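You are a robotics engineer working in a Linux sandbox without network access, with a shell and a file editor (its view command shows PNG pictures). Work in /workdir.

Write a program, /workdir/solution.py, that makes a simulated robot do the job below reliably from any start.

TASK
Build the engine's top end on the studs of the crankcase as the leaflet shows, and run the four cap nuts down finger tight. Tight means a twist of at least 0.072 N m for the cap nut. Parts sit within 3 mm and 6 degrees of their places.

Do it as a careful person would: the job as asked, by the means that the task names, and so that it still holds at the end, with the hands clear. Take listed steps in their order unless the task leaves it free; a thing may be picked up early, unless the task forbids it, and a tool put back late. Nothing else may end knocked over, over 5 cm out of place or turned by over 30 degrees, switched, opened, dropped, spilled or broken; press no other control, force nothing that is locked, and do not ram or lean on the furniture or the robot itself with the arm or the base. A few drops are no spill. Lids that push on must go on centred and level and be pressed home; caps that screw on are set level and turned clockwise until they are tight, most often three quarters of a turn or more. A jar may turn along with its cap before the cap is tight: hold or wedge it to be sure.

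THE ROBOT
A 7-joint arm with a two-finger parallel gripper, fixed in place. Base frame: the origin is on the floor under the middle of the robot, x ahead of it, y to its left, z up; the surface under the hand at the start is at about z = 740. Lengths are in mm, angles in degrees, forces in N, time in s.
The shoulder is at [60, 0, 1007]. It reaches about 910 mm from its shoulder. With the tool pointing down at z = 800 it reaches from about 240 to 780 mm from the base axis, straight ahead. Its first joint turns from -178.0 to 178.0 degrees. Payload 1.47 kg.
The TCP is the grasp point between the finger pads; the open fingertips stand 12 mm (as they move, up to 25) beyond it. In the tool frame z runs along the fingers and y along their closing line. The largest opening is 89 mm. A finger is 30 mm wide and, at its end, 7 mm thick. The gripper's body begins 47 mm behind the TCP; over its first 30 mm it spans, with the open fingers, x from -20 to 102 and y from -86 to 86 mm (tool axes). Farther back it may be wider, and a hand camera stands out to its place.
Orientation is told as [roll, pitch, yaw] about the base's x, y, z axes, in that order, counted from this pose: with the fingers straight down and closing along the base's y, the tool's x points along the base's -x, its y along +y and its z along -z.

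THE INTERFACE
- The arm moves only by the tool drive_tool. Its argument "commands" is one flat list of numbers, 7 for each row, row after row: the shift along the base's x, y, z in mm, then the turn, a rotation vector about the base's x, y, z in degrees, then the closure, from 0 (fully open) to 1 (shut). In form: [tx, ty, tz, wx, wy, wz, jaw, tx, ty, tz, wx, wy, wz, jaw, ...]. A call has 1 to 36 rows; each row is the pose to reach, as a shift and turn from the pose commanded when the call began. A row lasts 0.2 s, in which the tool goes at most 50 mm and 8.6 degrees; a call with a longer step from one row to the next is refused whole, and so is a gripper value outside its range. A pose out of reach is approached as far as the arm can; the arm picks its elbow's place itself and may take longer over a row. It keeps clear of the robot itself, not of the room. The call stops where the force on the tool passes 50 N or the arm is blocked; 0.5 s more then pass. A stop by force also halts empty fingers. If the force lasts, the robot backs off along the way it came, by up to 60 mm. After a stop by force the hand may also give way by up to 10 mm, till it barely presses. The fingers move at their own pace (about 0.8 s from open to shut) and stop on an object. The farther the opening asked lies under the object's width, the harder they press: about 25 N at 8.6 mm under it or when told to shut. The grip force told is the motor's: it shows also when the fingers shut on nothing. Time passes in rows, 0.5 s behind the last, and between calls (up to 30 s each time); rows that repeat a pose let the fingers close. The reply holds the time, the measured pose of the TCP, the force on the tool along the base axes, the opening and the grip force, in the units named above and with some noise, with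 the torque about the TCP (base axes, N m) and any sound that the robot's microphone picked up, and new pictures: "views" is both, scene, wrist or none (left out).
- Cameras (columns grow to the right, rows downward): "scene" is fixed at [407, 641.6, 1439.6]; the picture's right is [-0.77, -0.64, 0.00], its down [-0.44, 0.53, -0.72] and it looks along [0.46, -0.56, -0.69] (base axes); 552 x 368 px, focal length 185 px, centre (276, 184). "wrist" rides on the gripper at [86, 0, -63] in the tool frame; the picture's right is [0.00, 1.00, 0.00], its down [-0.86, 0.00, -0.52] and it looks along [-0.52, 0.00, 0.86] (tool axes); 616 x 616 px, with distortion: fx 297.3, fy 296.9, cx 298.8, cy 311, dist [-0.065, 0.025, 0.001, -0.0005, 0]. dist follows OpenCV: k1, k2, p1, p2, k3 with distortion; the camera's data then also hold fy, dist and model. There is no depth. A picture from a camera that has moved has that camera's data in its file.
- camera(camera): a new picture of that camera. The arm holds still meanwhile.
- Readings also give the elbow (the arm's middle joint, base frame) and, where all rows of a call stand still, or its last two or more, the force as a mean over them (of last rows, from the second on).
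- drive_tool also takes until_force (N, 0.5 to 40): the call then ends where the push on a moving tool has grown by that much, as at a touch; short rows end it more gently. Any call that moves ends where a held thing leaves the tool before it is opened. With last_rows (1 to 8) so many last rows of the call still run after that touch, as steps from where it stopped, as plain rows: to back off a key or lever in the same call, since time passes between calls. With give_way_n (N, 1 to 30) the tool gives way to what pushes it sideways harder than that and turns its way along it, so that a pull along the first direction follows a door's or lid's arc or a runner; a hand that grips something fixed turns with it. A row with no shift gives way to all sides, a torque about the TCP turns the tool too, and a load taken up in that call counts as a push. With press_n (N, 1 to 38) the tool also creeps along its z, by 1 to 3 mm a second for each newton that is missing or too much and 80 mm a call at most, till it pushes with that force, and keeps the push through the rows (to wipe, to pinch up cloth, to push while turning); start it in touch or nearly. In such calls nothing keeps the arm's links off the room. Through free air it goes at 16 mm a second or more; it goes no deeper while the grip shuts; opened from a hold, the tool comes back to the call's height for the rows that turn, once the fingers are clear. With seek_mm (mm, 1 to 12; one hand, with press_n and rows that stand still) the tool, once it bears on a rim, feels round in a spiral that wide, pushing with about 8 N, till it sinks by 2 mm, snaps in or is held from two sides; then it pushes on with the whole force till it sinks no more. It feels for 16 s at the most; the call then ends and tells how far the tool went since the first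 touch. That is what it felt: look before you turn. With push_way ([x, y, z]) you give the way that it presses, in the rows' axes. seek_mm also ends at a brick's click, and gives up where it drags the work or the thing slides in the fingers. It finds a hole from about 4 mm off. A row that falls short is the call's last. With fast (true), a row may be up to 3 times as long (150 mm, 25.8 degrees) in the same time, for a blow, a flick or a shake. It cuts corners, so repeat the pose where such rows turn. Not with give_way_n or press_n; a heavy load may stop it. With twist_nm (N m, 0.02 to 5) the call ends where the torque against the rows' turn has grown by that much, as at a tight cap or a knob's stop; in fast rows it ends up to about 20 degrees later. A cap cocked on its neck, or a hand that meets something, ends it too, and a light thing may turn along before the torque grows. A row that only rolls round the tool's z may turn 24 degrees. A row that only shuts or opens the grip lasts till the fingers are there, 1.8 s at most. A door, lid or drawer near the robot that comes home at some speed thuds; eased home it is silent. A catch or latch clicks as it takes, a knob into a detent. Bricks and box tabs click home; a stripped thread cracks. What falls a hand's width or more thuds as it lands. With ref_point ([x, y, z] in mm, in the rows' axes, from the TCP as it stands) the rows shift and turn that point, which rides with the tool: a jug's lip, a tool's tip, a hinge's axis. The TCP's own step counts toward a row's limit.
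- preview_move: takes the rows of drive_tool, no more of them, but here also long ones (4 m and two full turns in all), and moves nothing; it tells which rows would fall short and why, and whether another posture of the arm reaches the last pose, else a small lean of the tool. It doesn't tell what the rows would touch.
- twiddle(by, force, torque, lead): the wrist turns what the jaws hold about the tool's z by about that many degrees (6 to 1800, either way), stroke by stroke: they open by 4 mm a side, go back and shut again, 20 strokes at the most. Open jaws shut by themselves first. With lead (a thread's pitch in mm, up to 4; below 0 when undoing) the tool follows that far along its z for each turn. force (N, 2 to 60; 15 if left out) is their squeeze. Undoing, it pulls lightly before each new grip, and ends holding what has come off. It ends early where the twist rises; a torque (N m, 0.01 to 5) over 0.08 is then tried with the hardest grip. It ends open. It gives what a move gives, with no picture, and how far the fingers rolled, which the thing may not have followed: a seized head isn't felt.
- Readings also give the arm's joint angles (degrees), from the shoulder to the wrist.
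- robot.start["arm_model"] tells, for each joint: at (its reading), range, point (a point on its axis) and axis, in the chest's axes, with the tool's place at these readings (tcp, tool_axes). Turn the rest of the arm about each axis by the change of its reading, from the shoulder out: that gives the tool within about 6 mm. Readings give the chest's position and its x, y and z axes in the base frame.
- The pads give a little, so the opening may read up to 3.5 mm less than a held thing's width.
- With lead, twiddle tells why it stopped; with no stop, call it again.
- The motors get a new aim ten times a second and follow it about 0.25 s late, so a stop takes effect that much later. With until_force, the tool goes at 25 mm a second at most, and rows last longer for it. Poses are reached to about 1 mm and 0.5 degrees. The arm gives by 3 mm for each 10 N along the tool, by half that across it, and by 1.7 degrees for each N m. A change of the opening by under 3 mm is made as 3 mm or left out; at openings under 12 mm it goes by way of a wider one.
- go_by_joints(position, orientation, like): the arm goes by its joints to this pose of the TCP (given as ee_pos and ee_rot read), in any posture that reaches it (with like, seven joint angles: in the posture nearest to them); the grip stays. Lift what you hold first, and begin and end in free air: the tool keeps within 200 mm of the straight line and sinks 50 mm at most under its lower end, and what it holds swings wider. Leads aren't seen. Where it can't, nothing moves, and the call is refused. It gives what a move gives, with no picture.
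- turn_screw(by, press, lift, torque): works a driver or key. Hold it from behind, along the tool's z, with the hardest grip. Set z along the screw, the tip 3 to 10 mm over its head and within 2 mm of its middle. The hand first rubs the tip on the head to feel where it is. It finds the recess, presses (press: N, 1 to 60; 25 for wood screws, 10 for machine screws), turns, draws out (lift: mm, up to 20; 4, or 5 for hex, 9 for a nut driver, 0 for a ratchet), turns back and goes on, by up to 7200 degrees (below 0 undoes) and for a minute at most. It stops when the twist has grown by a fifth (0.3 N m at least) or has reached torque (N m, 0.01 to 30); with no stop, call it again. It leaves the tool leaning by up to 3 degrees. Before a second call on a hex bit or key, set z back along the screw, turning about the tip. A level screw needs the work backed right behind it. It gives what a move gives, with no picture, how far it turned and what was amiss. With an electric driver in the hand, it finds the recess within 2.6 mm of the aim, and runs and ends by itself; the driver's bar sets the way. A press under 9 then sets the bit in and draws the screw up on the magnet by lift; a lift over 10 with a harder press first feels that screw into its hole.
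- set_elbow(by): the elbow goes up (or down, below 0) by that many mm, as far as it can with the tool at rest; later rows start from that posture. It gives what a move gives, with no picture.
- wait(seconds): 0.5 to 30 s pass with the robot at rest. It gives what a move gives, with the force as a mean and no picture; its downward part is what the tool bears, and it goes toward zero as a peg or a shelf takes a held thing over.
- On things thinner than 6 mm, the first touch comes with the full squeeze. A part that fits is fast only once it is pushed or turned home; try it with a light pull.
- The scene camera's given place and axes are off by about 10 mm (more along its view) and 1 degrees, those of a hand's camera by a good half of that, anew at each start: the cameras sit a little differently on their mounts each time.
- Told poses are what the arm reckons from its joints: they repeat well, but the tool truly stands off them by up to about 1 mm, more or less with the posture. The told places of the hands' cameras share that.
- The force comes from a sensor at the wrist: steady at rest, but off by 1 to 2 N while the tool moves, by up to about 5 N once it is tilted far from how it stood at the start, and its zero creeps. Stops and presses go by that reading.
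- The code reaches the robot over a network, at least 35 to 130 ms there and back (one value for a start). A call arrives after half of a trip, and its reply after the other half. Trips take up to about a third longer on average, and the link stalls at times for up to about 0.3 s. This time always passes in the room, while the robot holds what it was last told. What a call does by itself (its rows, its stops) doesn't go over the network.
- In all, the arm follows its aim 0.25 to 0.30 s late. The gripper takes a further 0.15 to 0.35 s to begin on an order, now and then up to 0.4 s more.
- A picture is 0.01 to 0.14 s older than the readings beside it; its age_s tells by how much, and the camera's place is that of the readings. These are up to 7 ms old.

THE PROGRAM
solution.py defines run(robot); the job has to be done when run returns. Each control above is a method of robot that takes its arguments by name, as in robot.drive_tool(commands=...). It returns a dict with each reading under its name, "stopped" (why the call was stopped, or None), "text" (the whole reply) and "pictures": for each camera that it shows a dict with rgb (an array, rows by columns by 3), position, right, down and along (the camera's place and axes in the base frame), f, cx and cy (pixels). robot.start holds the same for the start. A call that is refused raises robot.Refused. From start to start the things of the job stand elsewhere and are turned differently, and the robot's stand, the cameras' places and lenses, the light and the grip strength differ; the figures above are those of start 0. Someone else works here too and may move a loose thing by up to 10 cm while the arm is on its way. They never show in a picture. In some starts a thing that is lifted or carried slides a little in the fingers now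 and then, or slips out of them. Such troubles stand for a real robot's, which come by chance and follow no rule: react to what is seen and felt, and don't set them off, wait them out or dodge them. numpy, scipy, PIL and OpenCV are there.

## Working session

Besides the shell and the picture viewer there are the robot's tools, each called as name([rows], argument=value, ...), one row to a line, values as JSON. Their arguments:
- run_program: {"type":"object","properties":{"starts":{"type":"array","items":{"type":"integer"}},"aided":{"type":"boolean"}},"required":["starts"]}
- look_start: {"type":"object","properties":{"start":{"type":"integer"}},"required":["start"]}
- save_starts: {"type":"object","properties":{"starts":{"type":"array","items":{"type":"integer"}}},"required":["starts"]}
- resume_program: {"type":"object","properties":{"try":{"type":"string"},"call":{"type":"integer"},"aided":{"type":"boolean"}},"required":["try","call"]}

Start 0 reads:
t: 0.0
ee_pos: [387.2, -57.1, 1138.2]
ee_rot: [0.0, 0.0, 0.0]
wrist_force: [0.0, 0.0, 0.0]
ft_torque: [0.0, 0.0, 0.0]
gripper_width: 88.8
gripper_force: 0.1
joint angles: [-82.2, -44.7, 42.1, 111.7, 29.0, 102.9, 137.5]
elbow: [71.1, 182.0, 1243.2]
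chest position: [0.1, -0.2, 1007.0]
chest axes: [[1.0, 0.0004, 0.0], [-0.0004, 1.0, 0.0], [0.0, 0.0, 1.0]]
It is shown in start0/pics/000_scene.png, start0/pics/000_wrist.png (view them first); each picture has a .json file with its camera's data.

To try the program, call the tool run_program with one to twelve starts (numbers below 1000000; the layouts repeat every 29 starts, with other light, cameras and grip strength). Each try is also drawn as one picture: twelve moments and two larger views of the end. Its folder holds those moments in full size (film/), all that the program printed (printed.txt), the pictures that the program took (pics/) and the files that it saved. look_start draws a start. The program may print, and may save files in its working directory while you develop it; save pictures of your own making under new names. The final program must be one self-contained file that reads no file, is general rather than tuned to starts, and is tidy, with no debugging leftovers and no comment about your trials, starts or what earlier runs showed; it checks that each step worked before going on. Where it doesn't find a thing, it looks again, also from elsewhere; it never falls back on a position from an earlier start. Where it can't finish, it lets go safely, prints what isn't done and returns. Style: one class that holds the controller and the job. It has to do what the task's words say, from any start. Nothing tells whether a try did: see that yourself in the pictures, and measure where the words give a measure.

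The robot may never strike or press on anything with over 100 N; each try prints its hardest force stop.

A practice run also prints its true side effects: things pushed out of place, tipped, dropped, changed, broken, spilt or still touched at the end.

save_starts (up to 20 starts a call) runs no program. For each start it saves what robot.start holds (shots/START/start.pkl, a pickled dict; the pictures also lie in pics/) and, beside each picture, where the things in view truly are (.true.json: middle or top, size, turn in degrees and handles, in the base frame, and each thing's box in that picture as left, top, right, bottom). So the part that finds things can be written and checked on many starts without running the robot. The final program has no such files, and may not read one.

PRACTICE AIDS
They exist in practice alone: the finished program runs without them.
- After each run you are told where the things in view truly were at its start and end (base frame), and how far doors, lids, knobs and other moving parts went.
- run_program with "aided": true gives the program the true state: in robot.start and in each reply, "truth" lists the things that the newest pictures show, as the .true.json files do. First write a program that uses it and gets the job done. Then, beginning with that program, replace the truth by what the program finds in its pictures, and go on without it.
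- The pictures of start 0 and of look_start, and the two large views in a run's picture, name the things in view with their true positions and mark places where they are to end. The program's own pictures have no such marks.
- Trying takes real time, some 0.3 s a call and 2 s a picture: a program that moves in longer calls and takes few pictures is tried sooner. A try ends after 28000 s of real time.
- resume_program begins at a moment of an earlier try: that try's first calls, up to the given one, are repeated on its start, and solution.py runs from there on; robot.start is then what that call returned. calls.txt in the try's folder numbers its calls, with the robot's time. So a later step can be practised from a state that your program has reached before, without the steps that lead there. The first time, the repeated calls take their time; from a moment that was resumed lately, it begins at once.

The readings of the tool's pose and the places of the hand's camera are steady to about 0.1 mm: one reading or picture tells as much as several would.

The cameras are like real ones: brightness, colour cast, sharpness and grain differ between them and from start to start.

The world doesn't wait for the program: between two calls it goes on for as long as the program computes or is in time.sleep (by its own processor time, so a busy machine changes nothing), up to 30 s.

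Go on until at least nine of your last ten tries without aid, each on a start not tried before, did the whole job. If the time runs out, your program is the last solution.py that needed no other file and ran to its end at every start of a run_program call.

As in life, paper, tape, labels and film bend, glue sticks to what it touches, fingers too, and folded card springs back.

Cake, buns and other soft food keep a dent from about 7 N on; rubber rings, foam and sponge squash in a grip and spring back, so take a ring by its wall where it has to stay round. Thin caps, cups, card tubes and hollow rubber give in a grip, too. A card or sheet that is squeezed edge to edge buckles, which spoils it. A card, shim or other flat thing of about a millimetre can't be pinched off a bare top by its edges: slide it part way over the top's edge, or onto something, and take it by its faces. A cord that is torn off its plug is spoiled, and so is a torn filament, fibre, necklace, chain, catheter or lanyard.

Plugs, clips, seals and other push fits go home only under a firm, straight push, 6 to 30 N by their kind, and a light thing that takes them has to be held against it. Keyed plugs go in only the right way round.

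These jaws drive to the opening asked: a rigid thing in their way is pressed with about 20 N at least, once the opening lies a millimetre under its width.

```bash
cd /workdir; ls -laR . | head -50; cat start0/pics/*.json; nproc; free -g; python3 -c "import cv2, scipy, numpy; print(cv2.__version__, scipy.__version__, numpy.__version__)"
```

```text
.:
total 16
drwxr-xr-x  4 agent agent 4096 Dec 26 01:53 .
drwxr-xr-x 22 root  root  4096 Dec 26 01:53 ..
drwxr-xr-x  2 agent agent 4096 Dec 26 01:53 pics
drwxr-xr-x  3 agent agent 4096 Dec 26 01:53 start0

./pics:
total 8
drwxr-xr-x 2 agent agent 4096 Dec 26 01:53 .
drwxr-xr-x 4 agent agent 4096 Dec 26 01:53 ..

./start0:
total 12
drwxr-xr-x 3 agent agent 4096 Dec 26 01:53 .
drwxr-xr-x 4 agent agent 4096 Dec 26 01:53 ..
drwxr-xr-x 2 agent agent 4096 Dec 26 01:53 pics

./start0/pics:
total 924
drwxr-xr-x 2 agent agent   4096 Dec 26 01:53 .
drwxr-xr-x 3 agent agent   4096 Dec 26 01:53 ..
-rw-r--r-- 1 agent agent    194 Jan  1  1970 000_scene.json
-rw-r--r-- 1 agent agent 342715 Jan  1  1970 000_scene.png
-rw-r--r-- 1 agent agent    267 Jan  1  1970 000_wrist.json
-rw-r--r-- 1 agent agent 585701 Jan  1  1970 000_wrist.png
{"position": [407.0, 641.6, 1439.6], "right": [-0.7689, -0.6394, 0.0], "down": [-0.4407, 0.53, -0.7245], "along": [0.4632, -0.557, -0.6893], "f": 185.0, "cx": 276.0, "cy": 184.0, "age_s": 0.055}{"position": [300.0, -56.7, 1201.9], "right": [-0.0, 1.0, 0.0009], "down": [0.8555, -0.0005, 0.5178], "along": [0.5178, 0.0008, -0.8555], "f": 297.3, "cx": 298.8, "cy": 311.0, "fy": 296.9, "dist": [-0.065, 0.025, 0.001, -0.0005, 0], "model": "radial", "age_s": 0.046}2
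               total        used        free      shared  buff/cache   available
Mem:               3           0           3           0           0           3
Swap:              0           0           0
4.12.0 1.16.1 2.3.5
```

View /workdir/start0/pics/000_scene.png

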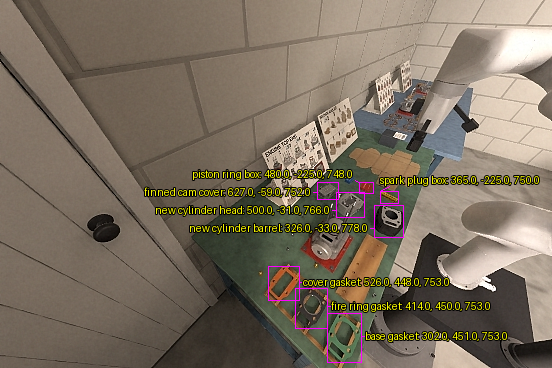

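View /workdir/start0/pics/000_wrist.png

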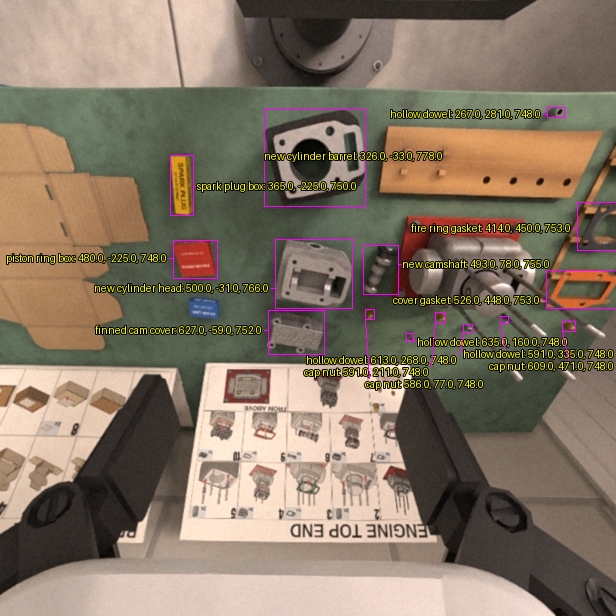

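save_starts(starts=[0,1,2,3,4,5,6,7,8,9,10,11,12,13,14,15,16,17,18,19])

```text
shots/0: start.pkl, pics/000_scene.true.json, pics/000_wrist.true.json
shots/1: start.pkl, pics/000_scene.true.json, pics/000_wrist.true.json
shots/2: start.pkl, pics/000_scene.true.json, pics/000_wrist.true.json
shots/3: start.pkl, pics/000_scene.true.json, pics/000_wrist.true.json
shots/4: start.pkl, pics/000_scene.true.json, pics/000_wrist.true.json
shots/5: start.pkl, pics/000_scene.true.json, pics/000_wrist.true.json
shots/6: start.pkl, pics/000_scene.true.json, pics/000_wrist.true.json
shots/7: start.pkl, pics/000_scene.true.json, pics/000_wrist.true.json
shots/8: start.pkl, pics/000_scene.true.json, pics/000_wrist.true.json
shots/9: start.pkl, pics/000_scene.true.json, pics/000_wrist.true.json
shots/10: start.pkl, pics/000_scene.true.json, pics/000_wrist.true.json
shots/11: start.pkl, pics/000_scene.true.json, pics/000_wrist.true.json
shots/12: start.pkl, pics/000_scene.true.json, pics/000_wrist.true.json
shots/13: start.pkl, pics/000_scene.true.json, pics/000_wrist.true.json
shots/14: start.pkl, pics/000_scene.true.json, pics/000_wrist.true.json
shots/15: start.pkl, pics/000_scene.true.json, pics/000_wrist.true.json
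shots/16: start.pkl, pics/000_scene.true.json, pics/000_wrist.true.json
shots/17: start.pkl, pics/000_scene.true.json, pics/000_wrist.true.json
shots/18: start.pkl, pics/000_scene.true.json, pics/000_wrist.true.json
shots/19: start.pkl, pics/000_scene.true.json, pics/000_wrist.true.json
```

look_start(start=1)

```text
t: 0.0
ee_pos: [365.1, -285.3, 1123.2]
ee_rot: [0.1, 0.0, 0.1]
wrist_force: [0.0, 0.0, 0.0]
ft_torque: [0.0, 0.0, 0.0]
gripper_width: 88.8
gripper_force: 0.1
joint angles: [-27.6, -11.1, -13.5, 102.7, -2.5, 88.1, 139.1]
elbow: [49.1, -8.0, 1304.1]
chest position: [0.0, -0.0, 1006.9]
chest axes: [[1.0, 0.0004, 0.0], [-0.0004, 1.0, 0.0], [0.0, 0.0, 1.0]]
pictures: runs/002_start1/pics/000_scene.png, runs/002_start1/pics/000_wrist.png
```

View /workdir/runs/002_start1/pics/000_wrist.png

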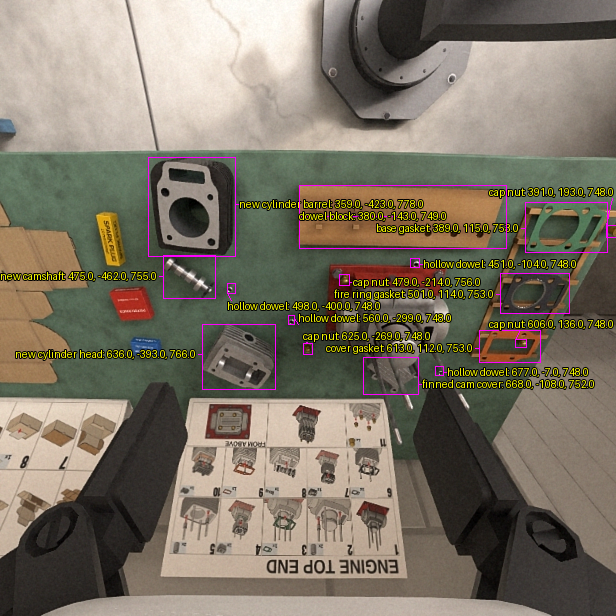

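View /workdir/runs/002_start1/pics/000_scene.png

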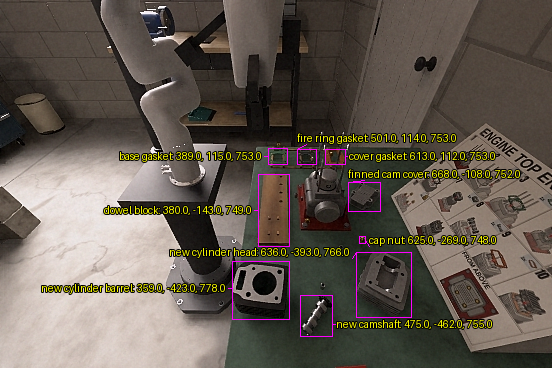

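```bash
cd /workdir; ls shots/0 shots/0/pics; cat shots/0/pics/000_wrist.true.json; echo; cat shots/0/pics/000_scene.true.json; python3 -c "
import pickle
d=pickle.load(open('shots/0/start.pkl','rb'))
for k,v in d.items():
    if k=='pictures':
        for c,p in v.items(): print(c,{a:(b if a!='rgb' else b.shape) for a,b in p.items()})
    else: print(k,v)
"
```

```text
shots/0:
pics
start.pkl

shots/0/pics:
000_scene.json
000_scene.png
000_scene.true.json
000_wrist.json
000_wrist.png
000_wrist.true.json
{"time_s": 0.0, "things": [{"name": "new cylinder barrel", "centre": [326.0, -33.0, 778.0], "size": [110.0, 92.0, 76.0], "yaw": -77.0, "tilt": 0, "foot_top_z": [740.0, 816.0], "box": [264, 109, 365, 206]}, {"name": "new cylinder head", "centre": [500.0, -31.0, 766.0], "size": [110.0, 92.0, 52.0], "yaw": -102.0, "tilt": 0, "foot_top_z": [740.0, 792.0], "box": [275, 239, 352, 308]}, {"name": "finned cam cover", "centre": [627.0, -59.0, 752.0], "size": [101.0, 74.0, 25.0], "yaw": -102.0, "tilt": 0, "foot_top_z": [740.0, 765.0], "box": [268, 310, 324, 354]}, {"name": "base gasket", "centre": [302.0, 451.0, 753.0], "size": [101.0, 74.0, 1.0], "yaw": -91.0, "tilt": 0, "foot_top_z": [752.0, 753.0]}, {"name": "fire ring gasket", "centre": [414.0, 450.0, 753.0], "size": [101.0, 74.0, 2.0], "yaw": -91.0, "tilt": 0, "foot_top_z": [752.0, 753.0], "box": [577, 202, 618, 250]}, {"name": "cover gasket", "centre": [526.0, 448.0, 753.0], "size": [101.0, 74.0, 1.0], "yaw": -91.0, "tilt": 0, "foot_top_z": [752.0, 753.0], "box": [546, 270, 616, 308]}, {"name": "hollow dowel", "centre": [635.0, 160.0, 748.0], "size": [10.0, 10.0, 16.0], "yaw": -62.0, "tilt": 0, "foot_top_z": [740.0, 756.0], "box": [406, 333, 413, 341]}, {"name": "hollow dowel", "centre": [591.0, 335.0, 748.0], "size": [10.0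, 10.0, 16.0], "yaw": -40.0, "tilt": 0, "foot_top_z": [740.0, 756.0], "box": [500, 316, 508, 323]}, {"name": "hollow dowel", "centre": [613.0, 268.0, 748.0], "size": [10.0, 10.0, 16.0], "yaw": 28.0, "tilt": 0, "foot_top_z": [740.0, 756.0], "box": [463, 324, 472, 332]}, {"name": "hollow dowel", "centre": [267.0, 281.0, 748.0], "size": [10.0, 10.0, 16.0], "yaw": 21.0, "tilt": 0, "foot_top_z": [740.0, 756.0], "box": [547, 107, 564, 117]}, {"name": "new camshaft", "centre": [493.0, 78.0, 755.0], "size": [80.0, 32.0, 32.0], "yaw": -14.0, "tilt": 2, "foot_top_z": [737.0, 772.0], "box": [363, 245, 398, 294]}, {"name": "cap nut", "centre": [609.0, 471.0, 748.0], "size": [16.0, 16.0, 17.0], "yaw": 132.0, "tilt": 0, "foot_top_z": [740.0, 757.0], "box": [562, 321, 575, 331]}, {"name": "cap nut", "centre": [591.0, 211.0, 748.0], "size": [16.0, 16.0, 17.0], "yaw": 117.0, "tilt": 0, "foot_top_z": [740.0, 757.0], "box": [435, 312, 445, 322]}, {"name": "cap nut", "centre": [586.0, 77.0, 748.0], "size": [16.0, 16.0, 17.0], "yaw": 155.0, "tilt": 0, "foot_top_z": [740.0, 757.0], "box": [365, 309, 374, 319]}, {"name": "spark plug box", "centre": [365.0, -225.0, 750.0], "size": [78.0, 20.0, 20.0], "yaw": -6.0, "tilt": 0, "foot_top_z": [740.0, 760.0], "box": [170, 155, 193, 215]}, {"name": "piston ring box", "centre": [480.0, -225.0, 748.0], "size": [56.0, 56.0, 16.0], "yaw": -86.0, "tilt": 0, "foot_top_z": [740.0, 756.0], "box": [173, 240, 217, 278]}]}
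{"time_s": 0.0, "things": [{"name": "new cylinder barrel", "centre": [326.0, -33.0, 778.0], "size": [110.0, 92.0, 76.0], "yaw": -77.0, "tilt": 0, "foot_top_z": [740.0, 816.0], "box": [374, 205, 403, 237]}, {"name": "new cylinder head", "centre": [500.0, -31.0, 766.0], "size": [110.0, 92.0, 52.0], "yaw": -102.0, "tilt": 0, "foot_top_z": [740.0, 792.0], "box": [336, 192, 364, 217]}, {"name": "finned cam cover", "centre": [627.0, -59.0, 752.0], "size": [101.0, 74.0, 25.0], "yaw": -102.0, "tilt": 0, "foot_top_z": [740.0, 765.0], "box": [317, 182, 338, 199]}, {"name": "base gasket", "centre": [302.0, 451.0, 753.0], "size": [101.0, 74.0, 1.0], "yaw": -91.0, "tilt": 0, "foot_top_z": [752.0, 753.0], "box": [327, 313, 361, 362]}, {"name": "fire ring gasket", "centre": [414.0, 450.0, 753.0], "size": [101.0, 74.0, 2.0], "yaw": -91.0, "tilt": 0, "foot_top_z": [752.0, 753.0], "box": [295, 288, 327, 328]}, {"name": "cover gasket", "centre": [526.0, 448.0, 753.0], "size": [101.0, 74.0, 1.0], "yaw": -91.0, "tilt": 0, "foot_top_z": [752.0, 753.0], "box": [268, 266, 299, 300]}, {"name": "hollow dowel", "centre": [635.0, 160.0, 748.0], "size": [10.0, 10.0, 16.0], "yaw": -62.0, "tilt": 0, "foot_top_z": [740.0, 756.0]}, {"name": "hollow dowel", "centre": [591.0, 335.0, 748.0], "size": [10.0, 10.0, 16.0], "yaw": -40.0, "tilt": 0, "foot_top_z": [740.0, 756.0]}, {"name": "hollow dowel", "centre": [613.0, 268.0, 748.0], "size": [10.0, 10.0, 16.0], "yaw": 28.0, "tilt": 0, "foot_top_z": [740.0, 756.0]}, {"name": "hollow dowel", "centre": [267.0, 281.0, 748.0], "size": [10.0, 10.0, 16.0], "yaw": 21.0, "tilt": 0, "foot_top_z": [740.0, 756.0]}, {"name": "new camshaft", "centre": [493.0, 78.0, 755.0], "size": [80.0, 32.0, 32.0], "yaw": -14.0, "tilt": 2, "foot_top_z": [737.0, 772.0]}, {"name": "cap nut",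 "centre": [609.0, 471.0, 748.0], "size": [16.0, 16.0, 17.0], "yaw": 132.0, "tilt": 0, "foot_top_z": [740.0, 757.0]}, {"name": "cap nut", "centre": [591.0, 211.0, 748.0], "size": [16.0, 16.0, 17.0], "yaw": 117.0, "tilt": 0, "foot_top_z": [740.0, 757.0]}, {"name": "cap nut", "centre": [586.0, 77.0, 748.0], "size": [16.0, 16.0, 17.0], "yaw": 155.0, "tilt": 0, "foot_top_z": [740.0, 757.0]}, {"name": "spark plug box", "centre": [365.0, -225.0, 750.0], "size": [78.0, 20.0, 20.0], "yaw": -6.0, "tilt": 0, "foot_top_z": [740.0, 760.0], "box": [380, 191, 398, 203]}, {"name": "piston ring box", "centre": [480.0, -225.0, 748.0], "size": [56.0, 56.0, 16.0], "yaw": -86.0, "tilt": 0, "foot_top_z": [740.0, 756.0], "box": [359, 182, 373, 193]}]}stopped None
text t: 0.0
ee_pos: [387.2, -57.1, 1138.2]
ee_rot: [0.0, 0.0, 0.0]
wrist_force: [0.0, 0.0, 0.0]
ft_torque: [0.0, 0.0, 0.0]
gripper_width: 88.8
gripper_force: 0.1
joint angles: [-82.2, -44.7, 42.1, 111.7, 29.0, 102.9, 137.5]
elbow: [71.1, 182.0, 1243.2]
chest position: [0.1, -0.2, 1007.0]
chest axes: [[1.0, 0.0004, 0.0], [-0.0004, 1.0, 0.0], [0.0, 0.0, 1.0]]
t 0.0
ee_pos [387.2, -57.1, 1138.2]
ee_rot [0.0, 0.0, 0.0]
wrist_force [0.0, 0.0, 0.0]
ft_torque [0.0, 0.0, 0.0]
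gripper_width 88.8
gripper_force 0.1
joint angles [-82.2, -44.7, 42.1, 111.7, 29.0, 102.9, 137.5]
elbow [71.1, 182.0, 1243.2]
chest position [0.1, -0.2, 1007.0]
chest axes [[1.0, 0.0004, 0.0], [-0.0004, 1.0, 0.0], [0.0, 0.0, 1.0]]
scene {'position': array([ 407. ,  641.6, 1439.6]), 'right': array([-0.7689, -0.6394,  0.    ]), 'down': array([-0.4407,  0.53  , -0.7245]), 'along': array([ 0.4632, -0.557 , -0.6893]), 'f': 185.0, 'cx': 276.0, 'cy': 184.0, 'age_s': 0.055, 'rgb': (368, 552, 3)}
wrist {'position': array([ 300. ,  -56.7, 1201.9]), 'right': array([-0.e+00,  1.e+00,  9.e-04]), 'down': array([ 8.555e-01, -5.000e-04,  5.178e-01]), 'along': array([ 5.178e-01,  8.000e-04, -8.555e-01]), 'f': 297.3, 'cx': 298.8, 'cy': 311.0, 'fy': 296.9, 'dist': array([-0.065 ,  0.025 ,  0.001 , -0.0005,  0.    ]), 'model': 'radial', 'age_s': 0.046, 'rgb': (616, 616, 3)}
arm_model {'at': [-82.21, -44.74, 42.09, 111.65, 28.99, 102.9, 137.54], 'range': [[-175.0, 175.0], [-116.0, 118.0], [-175.0, 175.0], [-3.0, 181.0], [-175.0, 175.0], [-95.0, 178.0], [-175.0, 175.0]], 'point': [[60.0, 0.0, 0.0], [60.0, 0.0, 0.0], [32.0, 204.3, 208.1], [70.7, 181.7, 235.5], [331.1, -5.8, 378.1], [331.1, -5.8, 378.1], [387.2, -57.1, 281.1]], 'axis': [[0.0, 0.0, 1.0], [0.9908, 0.1356, 0.0], [-0.0955, 0.6974, 0.7103], [0.6706, 0.5724, -0.4719], [0.719, -0.6582, 0.2233], [0.6751, 0.7377, 0.0006], [0.0005, 0.0004, -1.0]], 'slides': [False, False, False, False, False, False, False], 'tcp': [387.2, -57.1, 131.3], 'tool_axes': [[-1.0, 0.0001, -0.0005], [0.0001, 1.0, 0.0004], [0.0005, 0.0004, -1.0]]}
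```

```bash
cd /workdir; mkdir -p v; cat > mont.py <<'E'
import sys, cv2, numpy as np
def mont(files, out, cols=3, scale=1.0):
    ims=[cv2.imread(f) if isinstance(f,str) else f for f in files]
    ims=[cv2.resize(i,None,fx=scale,fy=scale,interpolation=cv2.INTER_AREA if scale<1 else cv2.INTER_CUBIC) for i in ims]
    h=max(i.shape[0] for i in ims); w=max(i.shape[1] for i in ims)
    rows=(len(ims)+cols-1)//cols
    M=np.zeros((rows*h,cols*w,3),np.uint8)
    for k,i in enumerate(ims):
        M[(k//cols)*h:(k//cols)*h+i.shape[0],(k%cols)*w:(k%cols)*w+i.shape[1]]=i
    cv2.imwrite(out,M)
if __name__=='__main__':
    mont(sys.argv[4:],sys.argv[1],int(sys.argv[2]),float(sys.argv[3]))
E
python3 mont.py v/m.png 3 1 shots/{2,3,4,5,6,7}/pics/000_wrist.png
python3 - <<'E'
import json,pickle
for s in range(20):
    d=pickle.load(open(f'/workdir/shots/{s}/start.pkl','rb'))
    T={}
    for c in ('wrist','scene'):
        for t in json.load(open(f'/workdir/shots/{s}/pics/000_{c}.true.json'))['things']:
            T[(t['name'],tuple(t['centre']))]=t
    print(s,d['ee_pos'],d['ee_rot'],d['joint angles'],d['pictures']['scene']['position'])
    if s<4:
      for k in sorted(T): print('    ',k,T[k]['size'],T[k]['yaw'],T[k]['tilt'],T[k]['foot_top_z'], {a:b for a,b in T[k].items() if a not in('name','centre','size','yaw','tilt','foot_top_z','box')})
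E
```

```text
0 [387.2, -57.1, 1138.2] [0.0, 0.0, 0.0] [-82.2, -44.7, 42.1, 111.7, 29.0, 102.9, 137.5] [ 407.   641.6 1439.6]
     ('base gasket', (302.0, 451.0, 753.0)) [101.0, 74.0, 1.0] -91.0 0 [752.0, 753.0] {}
     ('cap nut', (586.0, 77.0, 748.0)) [16.0, 16.0, 17.0] 155.0 0 [740.0, 757.0] {}
     ('cap nut', (591.0, 211.0, 748.0)) [16.0, 16.0, 17.0] 117.0 0 [740.0, 757.0] {}
     ('cap nut', (609.0, 471.0, 748.0)) [16.0, 16.0, 17.0] 132.0 0 [740.0, 757.0] {}
     ('cover gasket', (526.0, 448.0, 753.0)) [101.0, 74.0, 1.0] -91.0 0 [752.0, 753.0] {}
     ('finned cam cover', (627.0, -59.0, 752.0)) [101.0, 74.0, 25.0] -102.0 0 [740.0, 765.0] {}
     ('fire ring gasket', (414.0, 450.0, 753.0)) [101.0, 74.0, 2.0] -91.0 0 [752.0, 753.0] {}
     ('hollow dowel', (267.0, 281.0, 748.0)) [10.0, 10.0, 16.0] 21.0 0 [740.0, 756.0] {}
     ('hollow dowel', (591.0, 335.0, 748.0)) [10.0, 10.0, 16.0] -40.0 0 [740.0, 756.0] {}
     ('hollow dowel', (613.0, 268.0, 748.0)) [10.0, 10.0, 16.0] 28.0 0 [740.0, 756.0] {}
     ('hollow dowel', (635.0, 160.0, 748.0)) [10.0, 10.0, 16.0] -62.0 0 [740.0, 756.0] {}
     ('new camshaft', (493.0, 78.0, 755.0)) [80.0, 32.0, 32.0] -14.0 2 [737.0, 772.0] {}
     ('new cylinder barrel', (326.0, -33.0, 778.0)) [110.0, 92.0, 76.0] -77.0 0 [740.0, 816.0] {}
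     ('new cylinder head', (500.0, -31.0, 766.0)) [110.0, 92.0, 52.0] -102.0 0 [740.0, 792.0] {}
     ('piston ring box', (480.0, -225.0, 748.0)) [56.0, 56.0, 16.0] -86.0 0 [740.0, 756.0] {}
     ('spark plug box', (365.0, -225.0, 750.0)) [78.0, 20.0, 20.0] -6.0 0 [740.0, 760.0] {}
1 [365.1, -285.3, 1123.2] [0.1, 0.0, 0.1] [-27.6, -11.1, -13.5, 102.7, -2.5, 88.1, 139.1] [ 399.7 -638.7 1280. ]
     ('base gasket', (389.0, 115.0, 753.0)) [101.0, 74.0, 1.0] -91.0 0 [752.0, 753.0] {}
     ('cap nut', (391.0, 193.0, 748.0)) [16.0, 16.0, 17.0] -8.0 180 [740.0, 757.0] {}
     ('cap nut', (479.0, -214.0, 756.0)) [16.0, 16.0, 17.0] 78.0 0 [748.0, 765.0] {}
     ('cap nut', (606.0, 136.0, 748.0)) [16.0, 16.0, 17.0] -157.0 0 [740.0, 757.0] {}
     ('cap nut', (625.0, -269.0, 748.0)) [16.0, 16.0, 17.0] 177.0 0 [740.0, 757.0] {}
     ('cover gasket', (613.0, 112.0, 753.0)) [101.0, 74.0, 1.0] -91.0 0 [752.0, 753.0] {}
     ('dowel block', (380.0, -143.0, 749.0)) [290.0, 84.0, 19.0] -90.0 0 [740.0, 759.0] {}
     ('finned cam cover', (668.0, -108.0, 752.0)) [101.0, 74.0, 25.0] 49.0 0 [740.0, 765.0] {}
     ('fire ring gasket', (501.0, 114.0, 753.0)) [101.0, 74.0, 2.0] -91.0 0 [752.0, 753.0] {}
     ('hollow dowel', (451.0, -104.0, 748.0)) [10.0, 10.0, 16.0] -145.0 0 [740.0, 756.0] {}
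     ('hollow dowel', (498.0, -400.0, 748.0)) [10.0, 10.0, 16.0] -20.0 0 [740.0, 756.0] {}
     ('hollow dowel', (560.0, -299.0, 748.0)) [10.0, 10.0, 16.0] 106.0 0 [740.0, 756.0] {}
     ('hollow dowel', (677.0, -7.0, 748.0)) [10.0, 10.0, 16.0] -45.0 0 [740.0, 756.0] {}
     ('new camshaft', (475.0, -462.0, 755.0)) [80.0, 32.0, 32.0] -130.0 2 [737.0, 772.0] {}
     ('new cylinder barrel', (359.0, -423.0, 778.0)) [110.0, 92.0, 76.0] -6.0 0 [740.0, 816.0] {}
     ('new cylinder head', (636.0, -393.0, 766.0)) [110.0, 92.0, 52.0] -122.0 0 [740.0, 792.0] {}
2 [-101.7, 430.1, 1129.8] [0.1, 0.0, -0.1] [109.7, -2.5, 0.9, 93.0, 0.1, 89.4, -69.3] [ 392.1  498.4 1437.2]
     ('base gasket', (-4.0, 555.0, 753.0)) [101.0, 74.0, 1.0] -41.0 0 [752.0, 753.0] {}
     ('cap nut', (-68.0, 600.0, 748.0)) [16.0, 16.0, 17.0] -170.0 0 [740.0, 757.0] {}
     ('cap nut', (119.0, 795.0, 748.0)) [16.0, 16.0, 17.0] -162.0 0 [740.0, 757.0] {}
     ('cap nut', (153.0, 542.0, 748.0)) [16.0, 16.0, 17.0] -63.0 0 [740.0, 757.0] {}
     ('cover gasket', (143.0, 724.0, 753.0)) [101.0, 74.0, 1.0] -41.0 0 [752.0, 753.0] {}
     ('finned cam cover', (456.0, 451.0, 752.0)) [101.0, 74.0, 25.0] -33.0 0 [740.0, 765.0] {}
     ('fire ring gasket', (70.0, 640.0, 753.0)) [101.0, 74.0, 2.0] -41.0 0 [752.0, 753.0] {}
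     ('hollow dowel', (233.0, 381.0, 748.0)) [10.0, 10.0, 16.0] -118.0 0 [740.0, 756.0] {}
     ('hollow dowel', (321.0, 586.0, 748.0)) [10.0, 10.0, 16.0] -18.0 0 [740.0, 756.0] {}
     ('hollow dowel', (365.0, 614.0, 748.0)) [10.0, 10.0, 16.0] -75.0 0 [740.0, 756.0] {}
     ('new camshaft', (354.0, 385.0, 755.0)) [80.0, 32.0, 32.0] -142.0 2 [737.0, 772.0] {}
     ('new cylinder barrel', (289.0, 184.0, 778.0)) [110.0, 92.0, 76.0] 27.0 0 [740.0, 816.0] {}
     ('new cylinder head', (427.0, 292.0, 766.0)) [110.0, 92.0, 52.0] 31.0 0 [740.0, 792.0] {}
3 [365.4, 247.0, 1176.7] [0.0, 0.0, 0.1] [39.8, -12.8, -0.7, 95.7, -0.2, 97.0, -141.0] [ 405.3  491.3 1278.8]
     ('base gasket', (405.0, 401.0, 753.0)) [101.0, 74.0, 1.0] -91.0 0 [752.0, 753.0] {}
     ('cap nut', (378.0, 429.0, 762.0)) [16.0, 16.0, 17.0] -91.0 0 [753.0, 770.0] {}
     ('cap nut', (525.0, 412.0, 762.0)) [16.0, 16.0, 17.0] 142.0 0 [753.0, 770.0] {}
     ('cap nut', (534.0, 297.0, 748.0)) [16.0, 16.0, 17.0] 131.0 0 [740.0, 757.0] {}
     ('cap nut', (537.0, 344.0, 761.0)) [16.0, 16.0, 17.0] -6.0 9 [752.0, 771.0] {}
     ('cover gasket', (629.0, 395.0, 753.0)) [101.0, 74.0, 1.0] -91.0 0 [752.0, 753.0] {}
     ('dowel block', (380.0, 157.0, 749.0)) [290.0, 84.0, 19.0] -90.0 0 [740.0, 759.0] {}
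     ('finned cam cover', (647.0, -49.0, 752.0)) [101.0, 74.0, 25.0] -102.0 0 [740.0, 765.0] {}
     ('fire ring gasket', (517.0, 398.0, 753.0)) [101.0, 74.0, 2.0] -91.0 0 [752.0, 753.0] {}
     ('hollow dowel', (334.0, -66.0, 748.0)) [10.0, 10.0, 16.0] -60.0 0 [740.0, 756.0] {}
     ('hollow dowel', (630.0, 210.0, 748.0)) [10.0, 10.0, 16.0] 135.0 0 [740.0, 756.0] {}
     ('new camshaft', (568.0, -169.0, 755.0)) [80.0, 32.0, 32.0] 41.0 2 [737.0, 772.0] {}
     ('new cylinder barrel', (399.0, -169.0, 778.0)) [110.0, 92.0, 76.0] 101.0 0 [740.0, 816.0] {}
     ('new cylinder head', (519.0, -29.0, 766.0)) [110.0, 92.0, 52.0] -82.0 0 [740.0, 792.0] {}
4 [476.0, 243.4, 1151.3] [0.0, -0.1, 0.1] [16.3, 3.4, 14.8, 82.7, -0.9, 93.9, -149.1] [ 228.1  495.6 1438. ]
5 [381.5, 87.4, 1185.2] [0.1, 0.0, 0.0] [83.9, -37.4, -40.1, 101.8, -24.2, 106.9, -137.4] [ 399.5  641.4 1437.5]
6 [282.9, -234.1, 1191.5] [0.1, 0.0, 0.0] [-25.8, -25.5, -13.7, 103.1, -5.9, 101.8, 140.6] [ 223.1 -493.6 1436.7]
7 [414.1, 104.8, 1162.6] [0.0, 0.0, 0.0] [69.6, -25.3, -38.1, 102.4, -15.4, 97.7, -147.8] [ 405.4  641.1 1439.1]
8 [356.0, -115.9, 1195.1] [-0.1, 0.0, -0.1] [-101.7, -45.2, 40.2, 100.5, 30.0, 113.8, 122.4] [ 405.8  639.7 1440.6]
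9 [311.5, 341.7, 1181.0] [0.0, -0.1, 0.0] [52.9, -6.4, 0.7, 88.5, 0.0, 97.8, -126.4] [ 396.   496.1 1436. ]
10 [146.1, 406.2, 1167.7] [0.0, 0.0, 0.0] [75.4, -9.1, 2.3, 93.5, 0.4, 95.5, -102.4] [ 394.9  495.3 1436.6]
11 [200.1, -327.1, 1186.3] [0.0, 0.0, 0.0] [-66.5, -19.0, -0.2, 99.6, -0.1, 99.3, 113.3] [ 398.2 -641.2 1437.9]
12 [402.3, 329.6, 1100.0] [0.0, 0.0, 0.0] [41.3, -0.3, 2.6, 95.4, 0.0, 84.9, -136.1] [  57.1  489.6 1281.8]
13 [454.2, 86.5, 1146.5] [0.0, 0.0, 0.2] [100.1, -37.8, -57.2, 98.4, -31.9, 102.3, -138.4] [ 219.1  640.8 1438. ]
14 [98.1, 386.8, 1119.4] [0.0, 0.0, 0.0] [83.8, -16.4, 0.4, 108.8, 0.1, 87.6, -95.7] [ 396.8  496.9 1435.5]
15 [316.9, 336.6, 1162.8] [-0.1, -0.1, -0.1] [51.7, -7.8, 0.9, 93.1, 0.0, 94.7, -127.3] [ 403.6  642.7 1437.3]
16 [440.3, -260.0, 1180.4] [0.0, 0.0, 0.1] [-29.7, 1.1, -4.8, 80.2, 0.1, 98.7, 145.5] [ 227.1 -493.8 1438.2]
17 [329.1, 216.7, 1134.8] [0.0, 0.0, -0.1] [47.8, -24.2, -6.6, 112.6, -2.7, 91.5, -138.2] [ 398.7  492.3 1437.1]
18 [428.3, -272.0, 1100.7] [0.0, 0.0, 0.0] [-35.0, -3.7, -1.3, 99.1, -0.1, 84.6, 143.6] [ 227.4  490.2 1281.3]
19 [84.2, 452.4, 1157.3] [0.0, 0.0, 0.0] [86.4, -2.2, 0.6, 88.0, 0.0, 94.2, -93.1] [ 216.   648.7 1435.5]
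```

View /workdir/v/m.png

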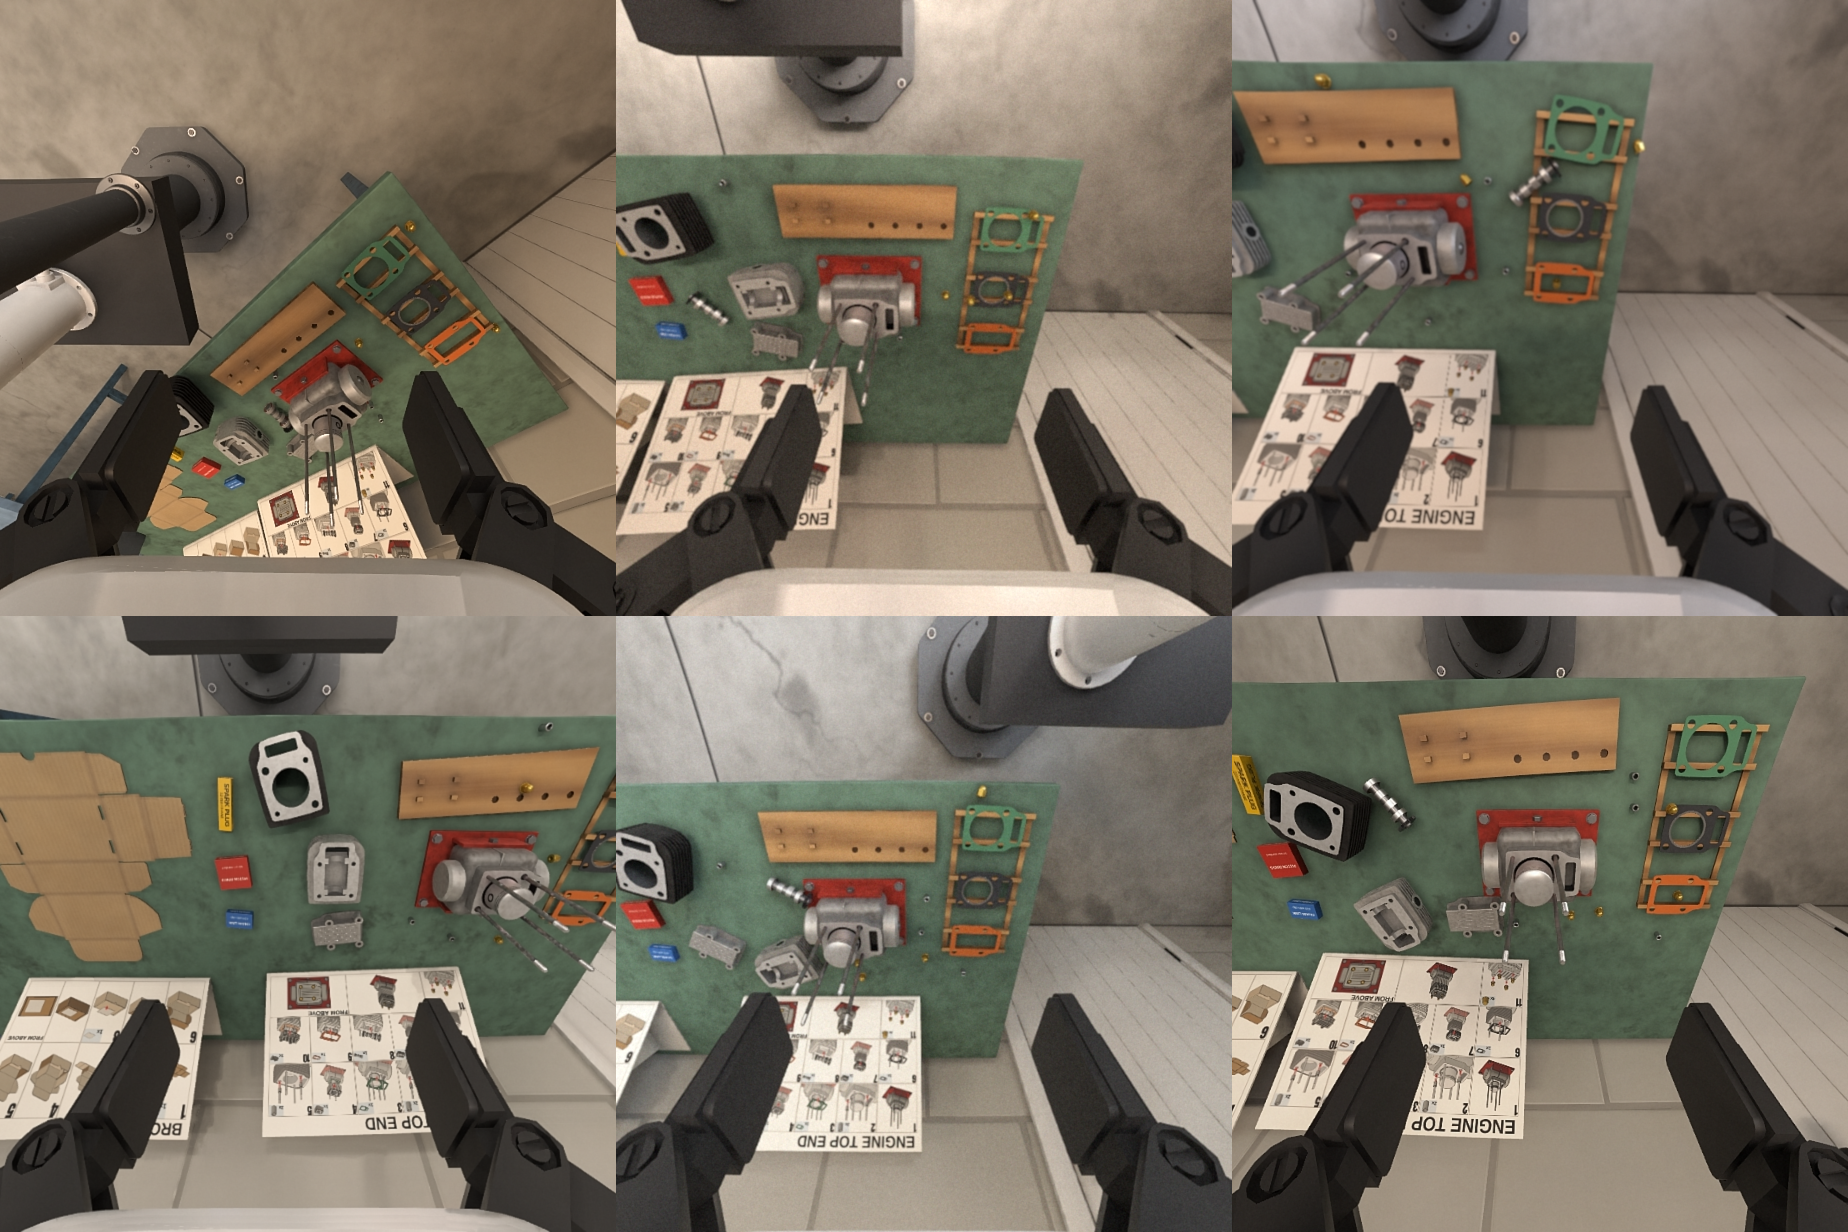

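```bash
cd /workdir; cat > base_dev.py <<'E'
import numpy as np, cv2, pickle, json
from scipy.spatial.transform import Rotation as Rot
R0=np.diag([-1.,1.,-1.])
def rpy(r): return Rot.from_euler('xyz',r,degrees=True).as_matrix()@R0
class Dev:
    def __init__(s,robot):
        s.r=robot; s.last=robot.start; s.p=np.array(robot.start['ee_pos'],float); s.R=rpy(robot.start['ee_rot']); s.jaw=0.; s.n=0
    def sync(s):
        s.p=np.array(s.last['ee_pos'],float); s.R=rpy(s.last['ee_rot'])
    def go(s,p=None,R=None,jaw=None,step=45,rstep=8,hold=1,**kw):
        p=s.p if p is None else np.array(p,float); R=s.R if R is None else R
        if jaw is not None: s.jaw=jaw
        while True:
            d=p-s.p; w=Rot.from_matrix(R@s.R.T).as_rotvec(degrees=True)
            n=max(1,int(np.ceil(max(np.linalg.norm(d)/step,np.linalg.norm(w)/rstep))))
            m=min(n,34)
            rows=[list(d*(k+1)/n)+list(w*(k+1)/n)+[s.jaw] for k in range(m)]
            if m==n: rows+= [rows[-1]]*hold
            s.last=s.r.drive_tool(commands=[float(x) for r in rows for x in r],**kw)
            s.p=s.p+d*m/n; s.R=Rot.from_rotvec(w*m/n,degrees=True).as_matrix()@s.R
            if s.last['stopped']:
                print('STOP',s.last['text']); s.sync(); break
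            if m==n: break
        return s.last
    def shot(s,name,cam='wrist'):
        r=s.r.camera(camera=cam); p=r['pictures'][cam]
        pickle.dump({'pic':p,'ee_pos':s.last['ee_pos'],'ee_rot':s.last['ee_rot'],'truth':r.get('truth'),'width':s.last['gripper_width']},open(name+'.pkl','wb'))
        cv2.imwrite(name+'.png',p['rgb'][:,:,::-1]); return p
    def look(s,target,dist,yaw,tilt,name):
        # camera axis tilted by `tilt` from vertical toward heading yaw
        R=rpy([0,-(tilt-31.2),yaw]); a=R@np.array([-.5178,0,.8555])
        c=np.array(target)-a*dist; p=c-R@np.array([86,0,-63])
        s.go(p,R); return s.shot(name)
E
cat base_dev.py > solution.py; cat >> solution.py <<'E'
def run(robot):
    d=Dev(robot)
    d.look([790,-45,900],330,0,62,'leaf_all')
    print(d.last['text'])
    n=np.array([-.88,0,.47]); up=np.array([.47,0,.88])
    c=np.array([777,-45,868])
    for i,(u,y) in enumerate([(95,135),(95,0),(95,-135),(10,-135),(10,0),(10,135),(-50,135),(-50,0),(-50,-135)]):
        d.look(c+up*(u+20)+np.array([0,y,0]),165,0,62 if u>0 else 50,f'leaf{i}')
        print(d.last['ee_pos'],d.p)
E
```

```text
(no output)
```

run_program(starts=[0], aided=true)

```text
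start 0: the program ran to its end; ended at 16 s after 20 calls; force stops 0; side effects: none; picture: runs/003_start0/film.png
truly, at the start (base frame, mm): new cylinder barrel middle [326.0, -33.0, 778.0], turned -77.0 degrees; new cylinder head middle [500.0, -31.0, 766.0], turned -102.0 degrees; finned cam cover middle [627.0, -59.0, 752.0], turned -102.0 degrees; base gasket middle [302.0, 451.0, 753.0], turned -91.0 degrees; fire ring gasket middle [414.0, 450.0, 753.0], turned -91.0 degrees; cover gasket middle [526.0, 448.0, 753.0], turned -91.0 degrees; hollow dowel middle [635.0, 160.0, 748.0], turned -62.0 degrees; hollow dowel middle [591.0, 335.0, 748.0], turned -40.0 degrees; hollow dowel middle [613.0, 268.0, 748.0], turned 28.0 degrees; hollow dowel middle [267.0, 281.0, 748.0], turned 21.0 degrees; new camshaft middle [493.0, 78.0, 755.0], turned -14.0 degrees; cap nut middle [609.0, 471.0, 748.0], turned 132.0 degrees; cap nut middle [591.0, 211.0, 748.0], turned 117.0 degrees; cap nut middle [586.0, 77.0, 748.0], turned 155.0 degrees; spark plug box middle [365.0, -225.0, 750.0], turned -6.0 degrees; piston ring box middle [480.0, -225.0, 748.0], turned -86.0 degrees
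truly, at the end (base frame, mm): new cylinder barrel middle [326.0, -33.0, 778.0], turned -77.0 degrees; new cylinder head middle [500.0, -31.0, 766.0], turned -102.0 degrees; finned cam cover middle [627.0, -59.0, 752.0], turned -102.0 degrees; base gasket middle [302.0, 451.0, 753.0], turned -91.0 degrees; fire ring gasket middle [414.0, 450.0, 753.0], turned -91.0 degrees; cover gasket middle [526.0, 448.0, 753.0], turned -91.0 degrees; top end leaflet middle [807.0, -34.0, 873.0], turned -90.0 degrees; chain link box middle [575.0, -225.0, 748.0], turned -96.0 degrees; piston ring box middle [480.0, -225.0, 748.0], turned -86.0 degrees; brown mailer left lid wing middle [572.0, -417.0, 741.0], turned to 0.0 degrees (shut 90.0, open 0.0); mailer leaflet middle [824.0, -520.0, 873.0], turned -90.0 degrees; brown mailer left back ear middle [487.0, -409.0, 741.0], turned to 0.0 degrees (shut 90.0, open 0.0); brown mailer tuck flap middle [652.0, -520.0, 741.0], turned to -0.0 degrees (shut 90.0, open 0.0); brown mailer left inner wall middle [403.0, -328.0, 741.0], turned to 0.0 degrees (shut 90.0, open 0.0); spark plug box middle [365.0, -225.0, 750.0], turned -6.0 degrees; brown mailer lid middle [572.0, -520.0, 741.0], turned to -0.0 degrees (shut 90.0, open 0.0)
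truly, parts that move: brown mailer left lid wing turns from 90 (shut) to 0 (open) degrees: 0 at the start, 0 to 0 on the way, 0 at the end; brown mailer left back ear turns from 90 (shut) to 0 (open) degrees: 0 at the start, 0 to 0 on the way, 0 at the end; brown mailer tuck flap turns from 90 (shut) to 0 (open) degrees: -0 at the start, -0 to -0 on the way, -0 at the end; brown mailer left inner wall turns from 90 (shut) to 0 (open) degrees: 0 at the start, 0 to 0 on the way, 0 at the end; brown mailer lid turns from 90 (shut) to 0 (open) degrees: -0 at the start, -0 to -0 on the way, -0 at the end
t: 2.0
ee_pos: [603.9, -44.8, 1045.0]
ee_rot: [0.1, -30.7, 0.0]
wrist_force: [-0.2, 0.0, -0.4]
ft_torque: [-0.01, -0.04, -0.01]
gripper_width: 88.8
gripper_force: 0.0
joint angles: [-93.0, -38.8, 72.3, 119.7, 59.3, 53.3, 135.7]
elbow: [118.9, 168.0, 1245.0]
joints allow a turn about the tool's z of: [40.0, -340.0]
chest position: [0.1, -0.2, 1007.0]
chest axes: [[1.0, 0.0, 0.0], [0.0, 1.0, 0.0], [0.0, 0.0, 1.0]]
[791.5, 90.0, 1036.4] [ 791.51360421   90.         1036.62243828]
[791.1, -45.7, 1036.9] [ 791.51360421  -45.         1036.62243828]
[790.8, -181.0, 1036.9] [ 791.51360421 -180.         1036.62243828]
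[751.4, -180.1, 962.1] [ 751.56360421 -180.          961.82243828]
[751.7, -44.5, 961.7] [751.56360421 -45.         961.82243828]
[751.6, 90.4, 961.6] [751.56360421  90.         961.82243828]
[738.2, 90.5, 915.3] [738.24548246  90.         915.76917513]
[738.4, -45.4, 916.2] [738.24548246 -45.         915.76917513]
[738.4, -180.1, 916.4] [ 738.24548246 -180.          915.76917513]
```

```bash
cd /workdir; ls runs/003_start0 runs/003_start0/*/ | head -80; cat runs/003_start0/calls.txt | head -5; cd runs/003_start0; python3 - <<'E'
import cv2
i=cv2.imread('leaf_all.png'); i=cv2.rotate(i,cv2.ROTATE_180); cv2.imwrite('/workdir/v/a.png',cv2.resize(i,None,fx=2,fy=2,interpolation=cv2.INTER_CUBIC))
E
```

```text
runs/003_start0:
calls.txt
film
film.png
leaf0.pkl
leaf0.png
leaf1.pkl
leaf1.png
leaf2.pkl
leaf2.png
leaf3.pkl
leaf3.png
leaf4.pkl
leaf4.png
leaf5.pkl
leaf5.png
leaf6.pkl
leaf6.png
leaf7.pkl
leaf7.png
leaf8.pkl
leaf8.png
leaf_all.pkl
leaf_all.png
pics
printed.txt
solution.py

runs/003_start0/film/:
00_0s.png
01_0s.png
02_5s.png
03_5s.png
04_5s.png
05_5s.png
06_11s.png
07_11s.png
08_11s.png
09_11s.png
10_16s.png
11_16s.png

runs/003_start0/pics/:
000_scene.json
000_scene.png
000_wrist.json
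000_wrist.png
002_wrist.json
002_wrist.png
004_wrist.json
004_wrist.png
007_wrist.json
007_wrist.png
009_wrist.json
009_wrist.png
011_wrist.json
011_wrist.png
013_wrist.json
013_wrist.png
016_wrist.json
016_wrist.png
018_wrist.json
018_wrist.png
020_wrist.json
020_wrist.png
022_wrist.json
022_wrist.png
1 2.0 s drive_tool
2 2.0 s camera
3 4.0 s drive_tool
4 4.1 s camera
5 5.5 s drive_tool
```

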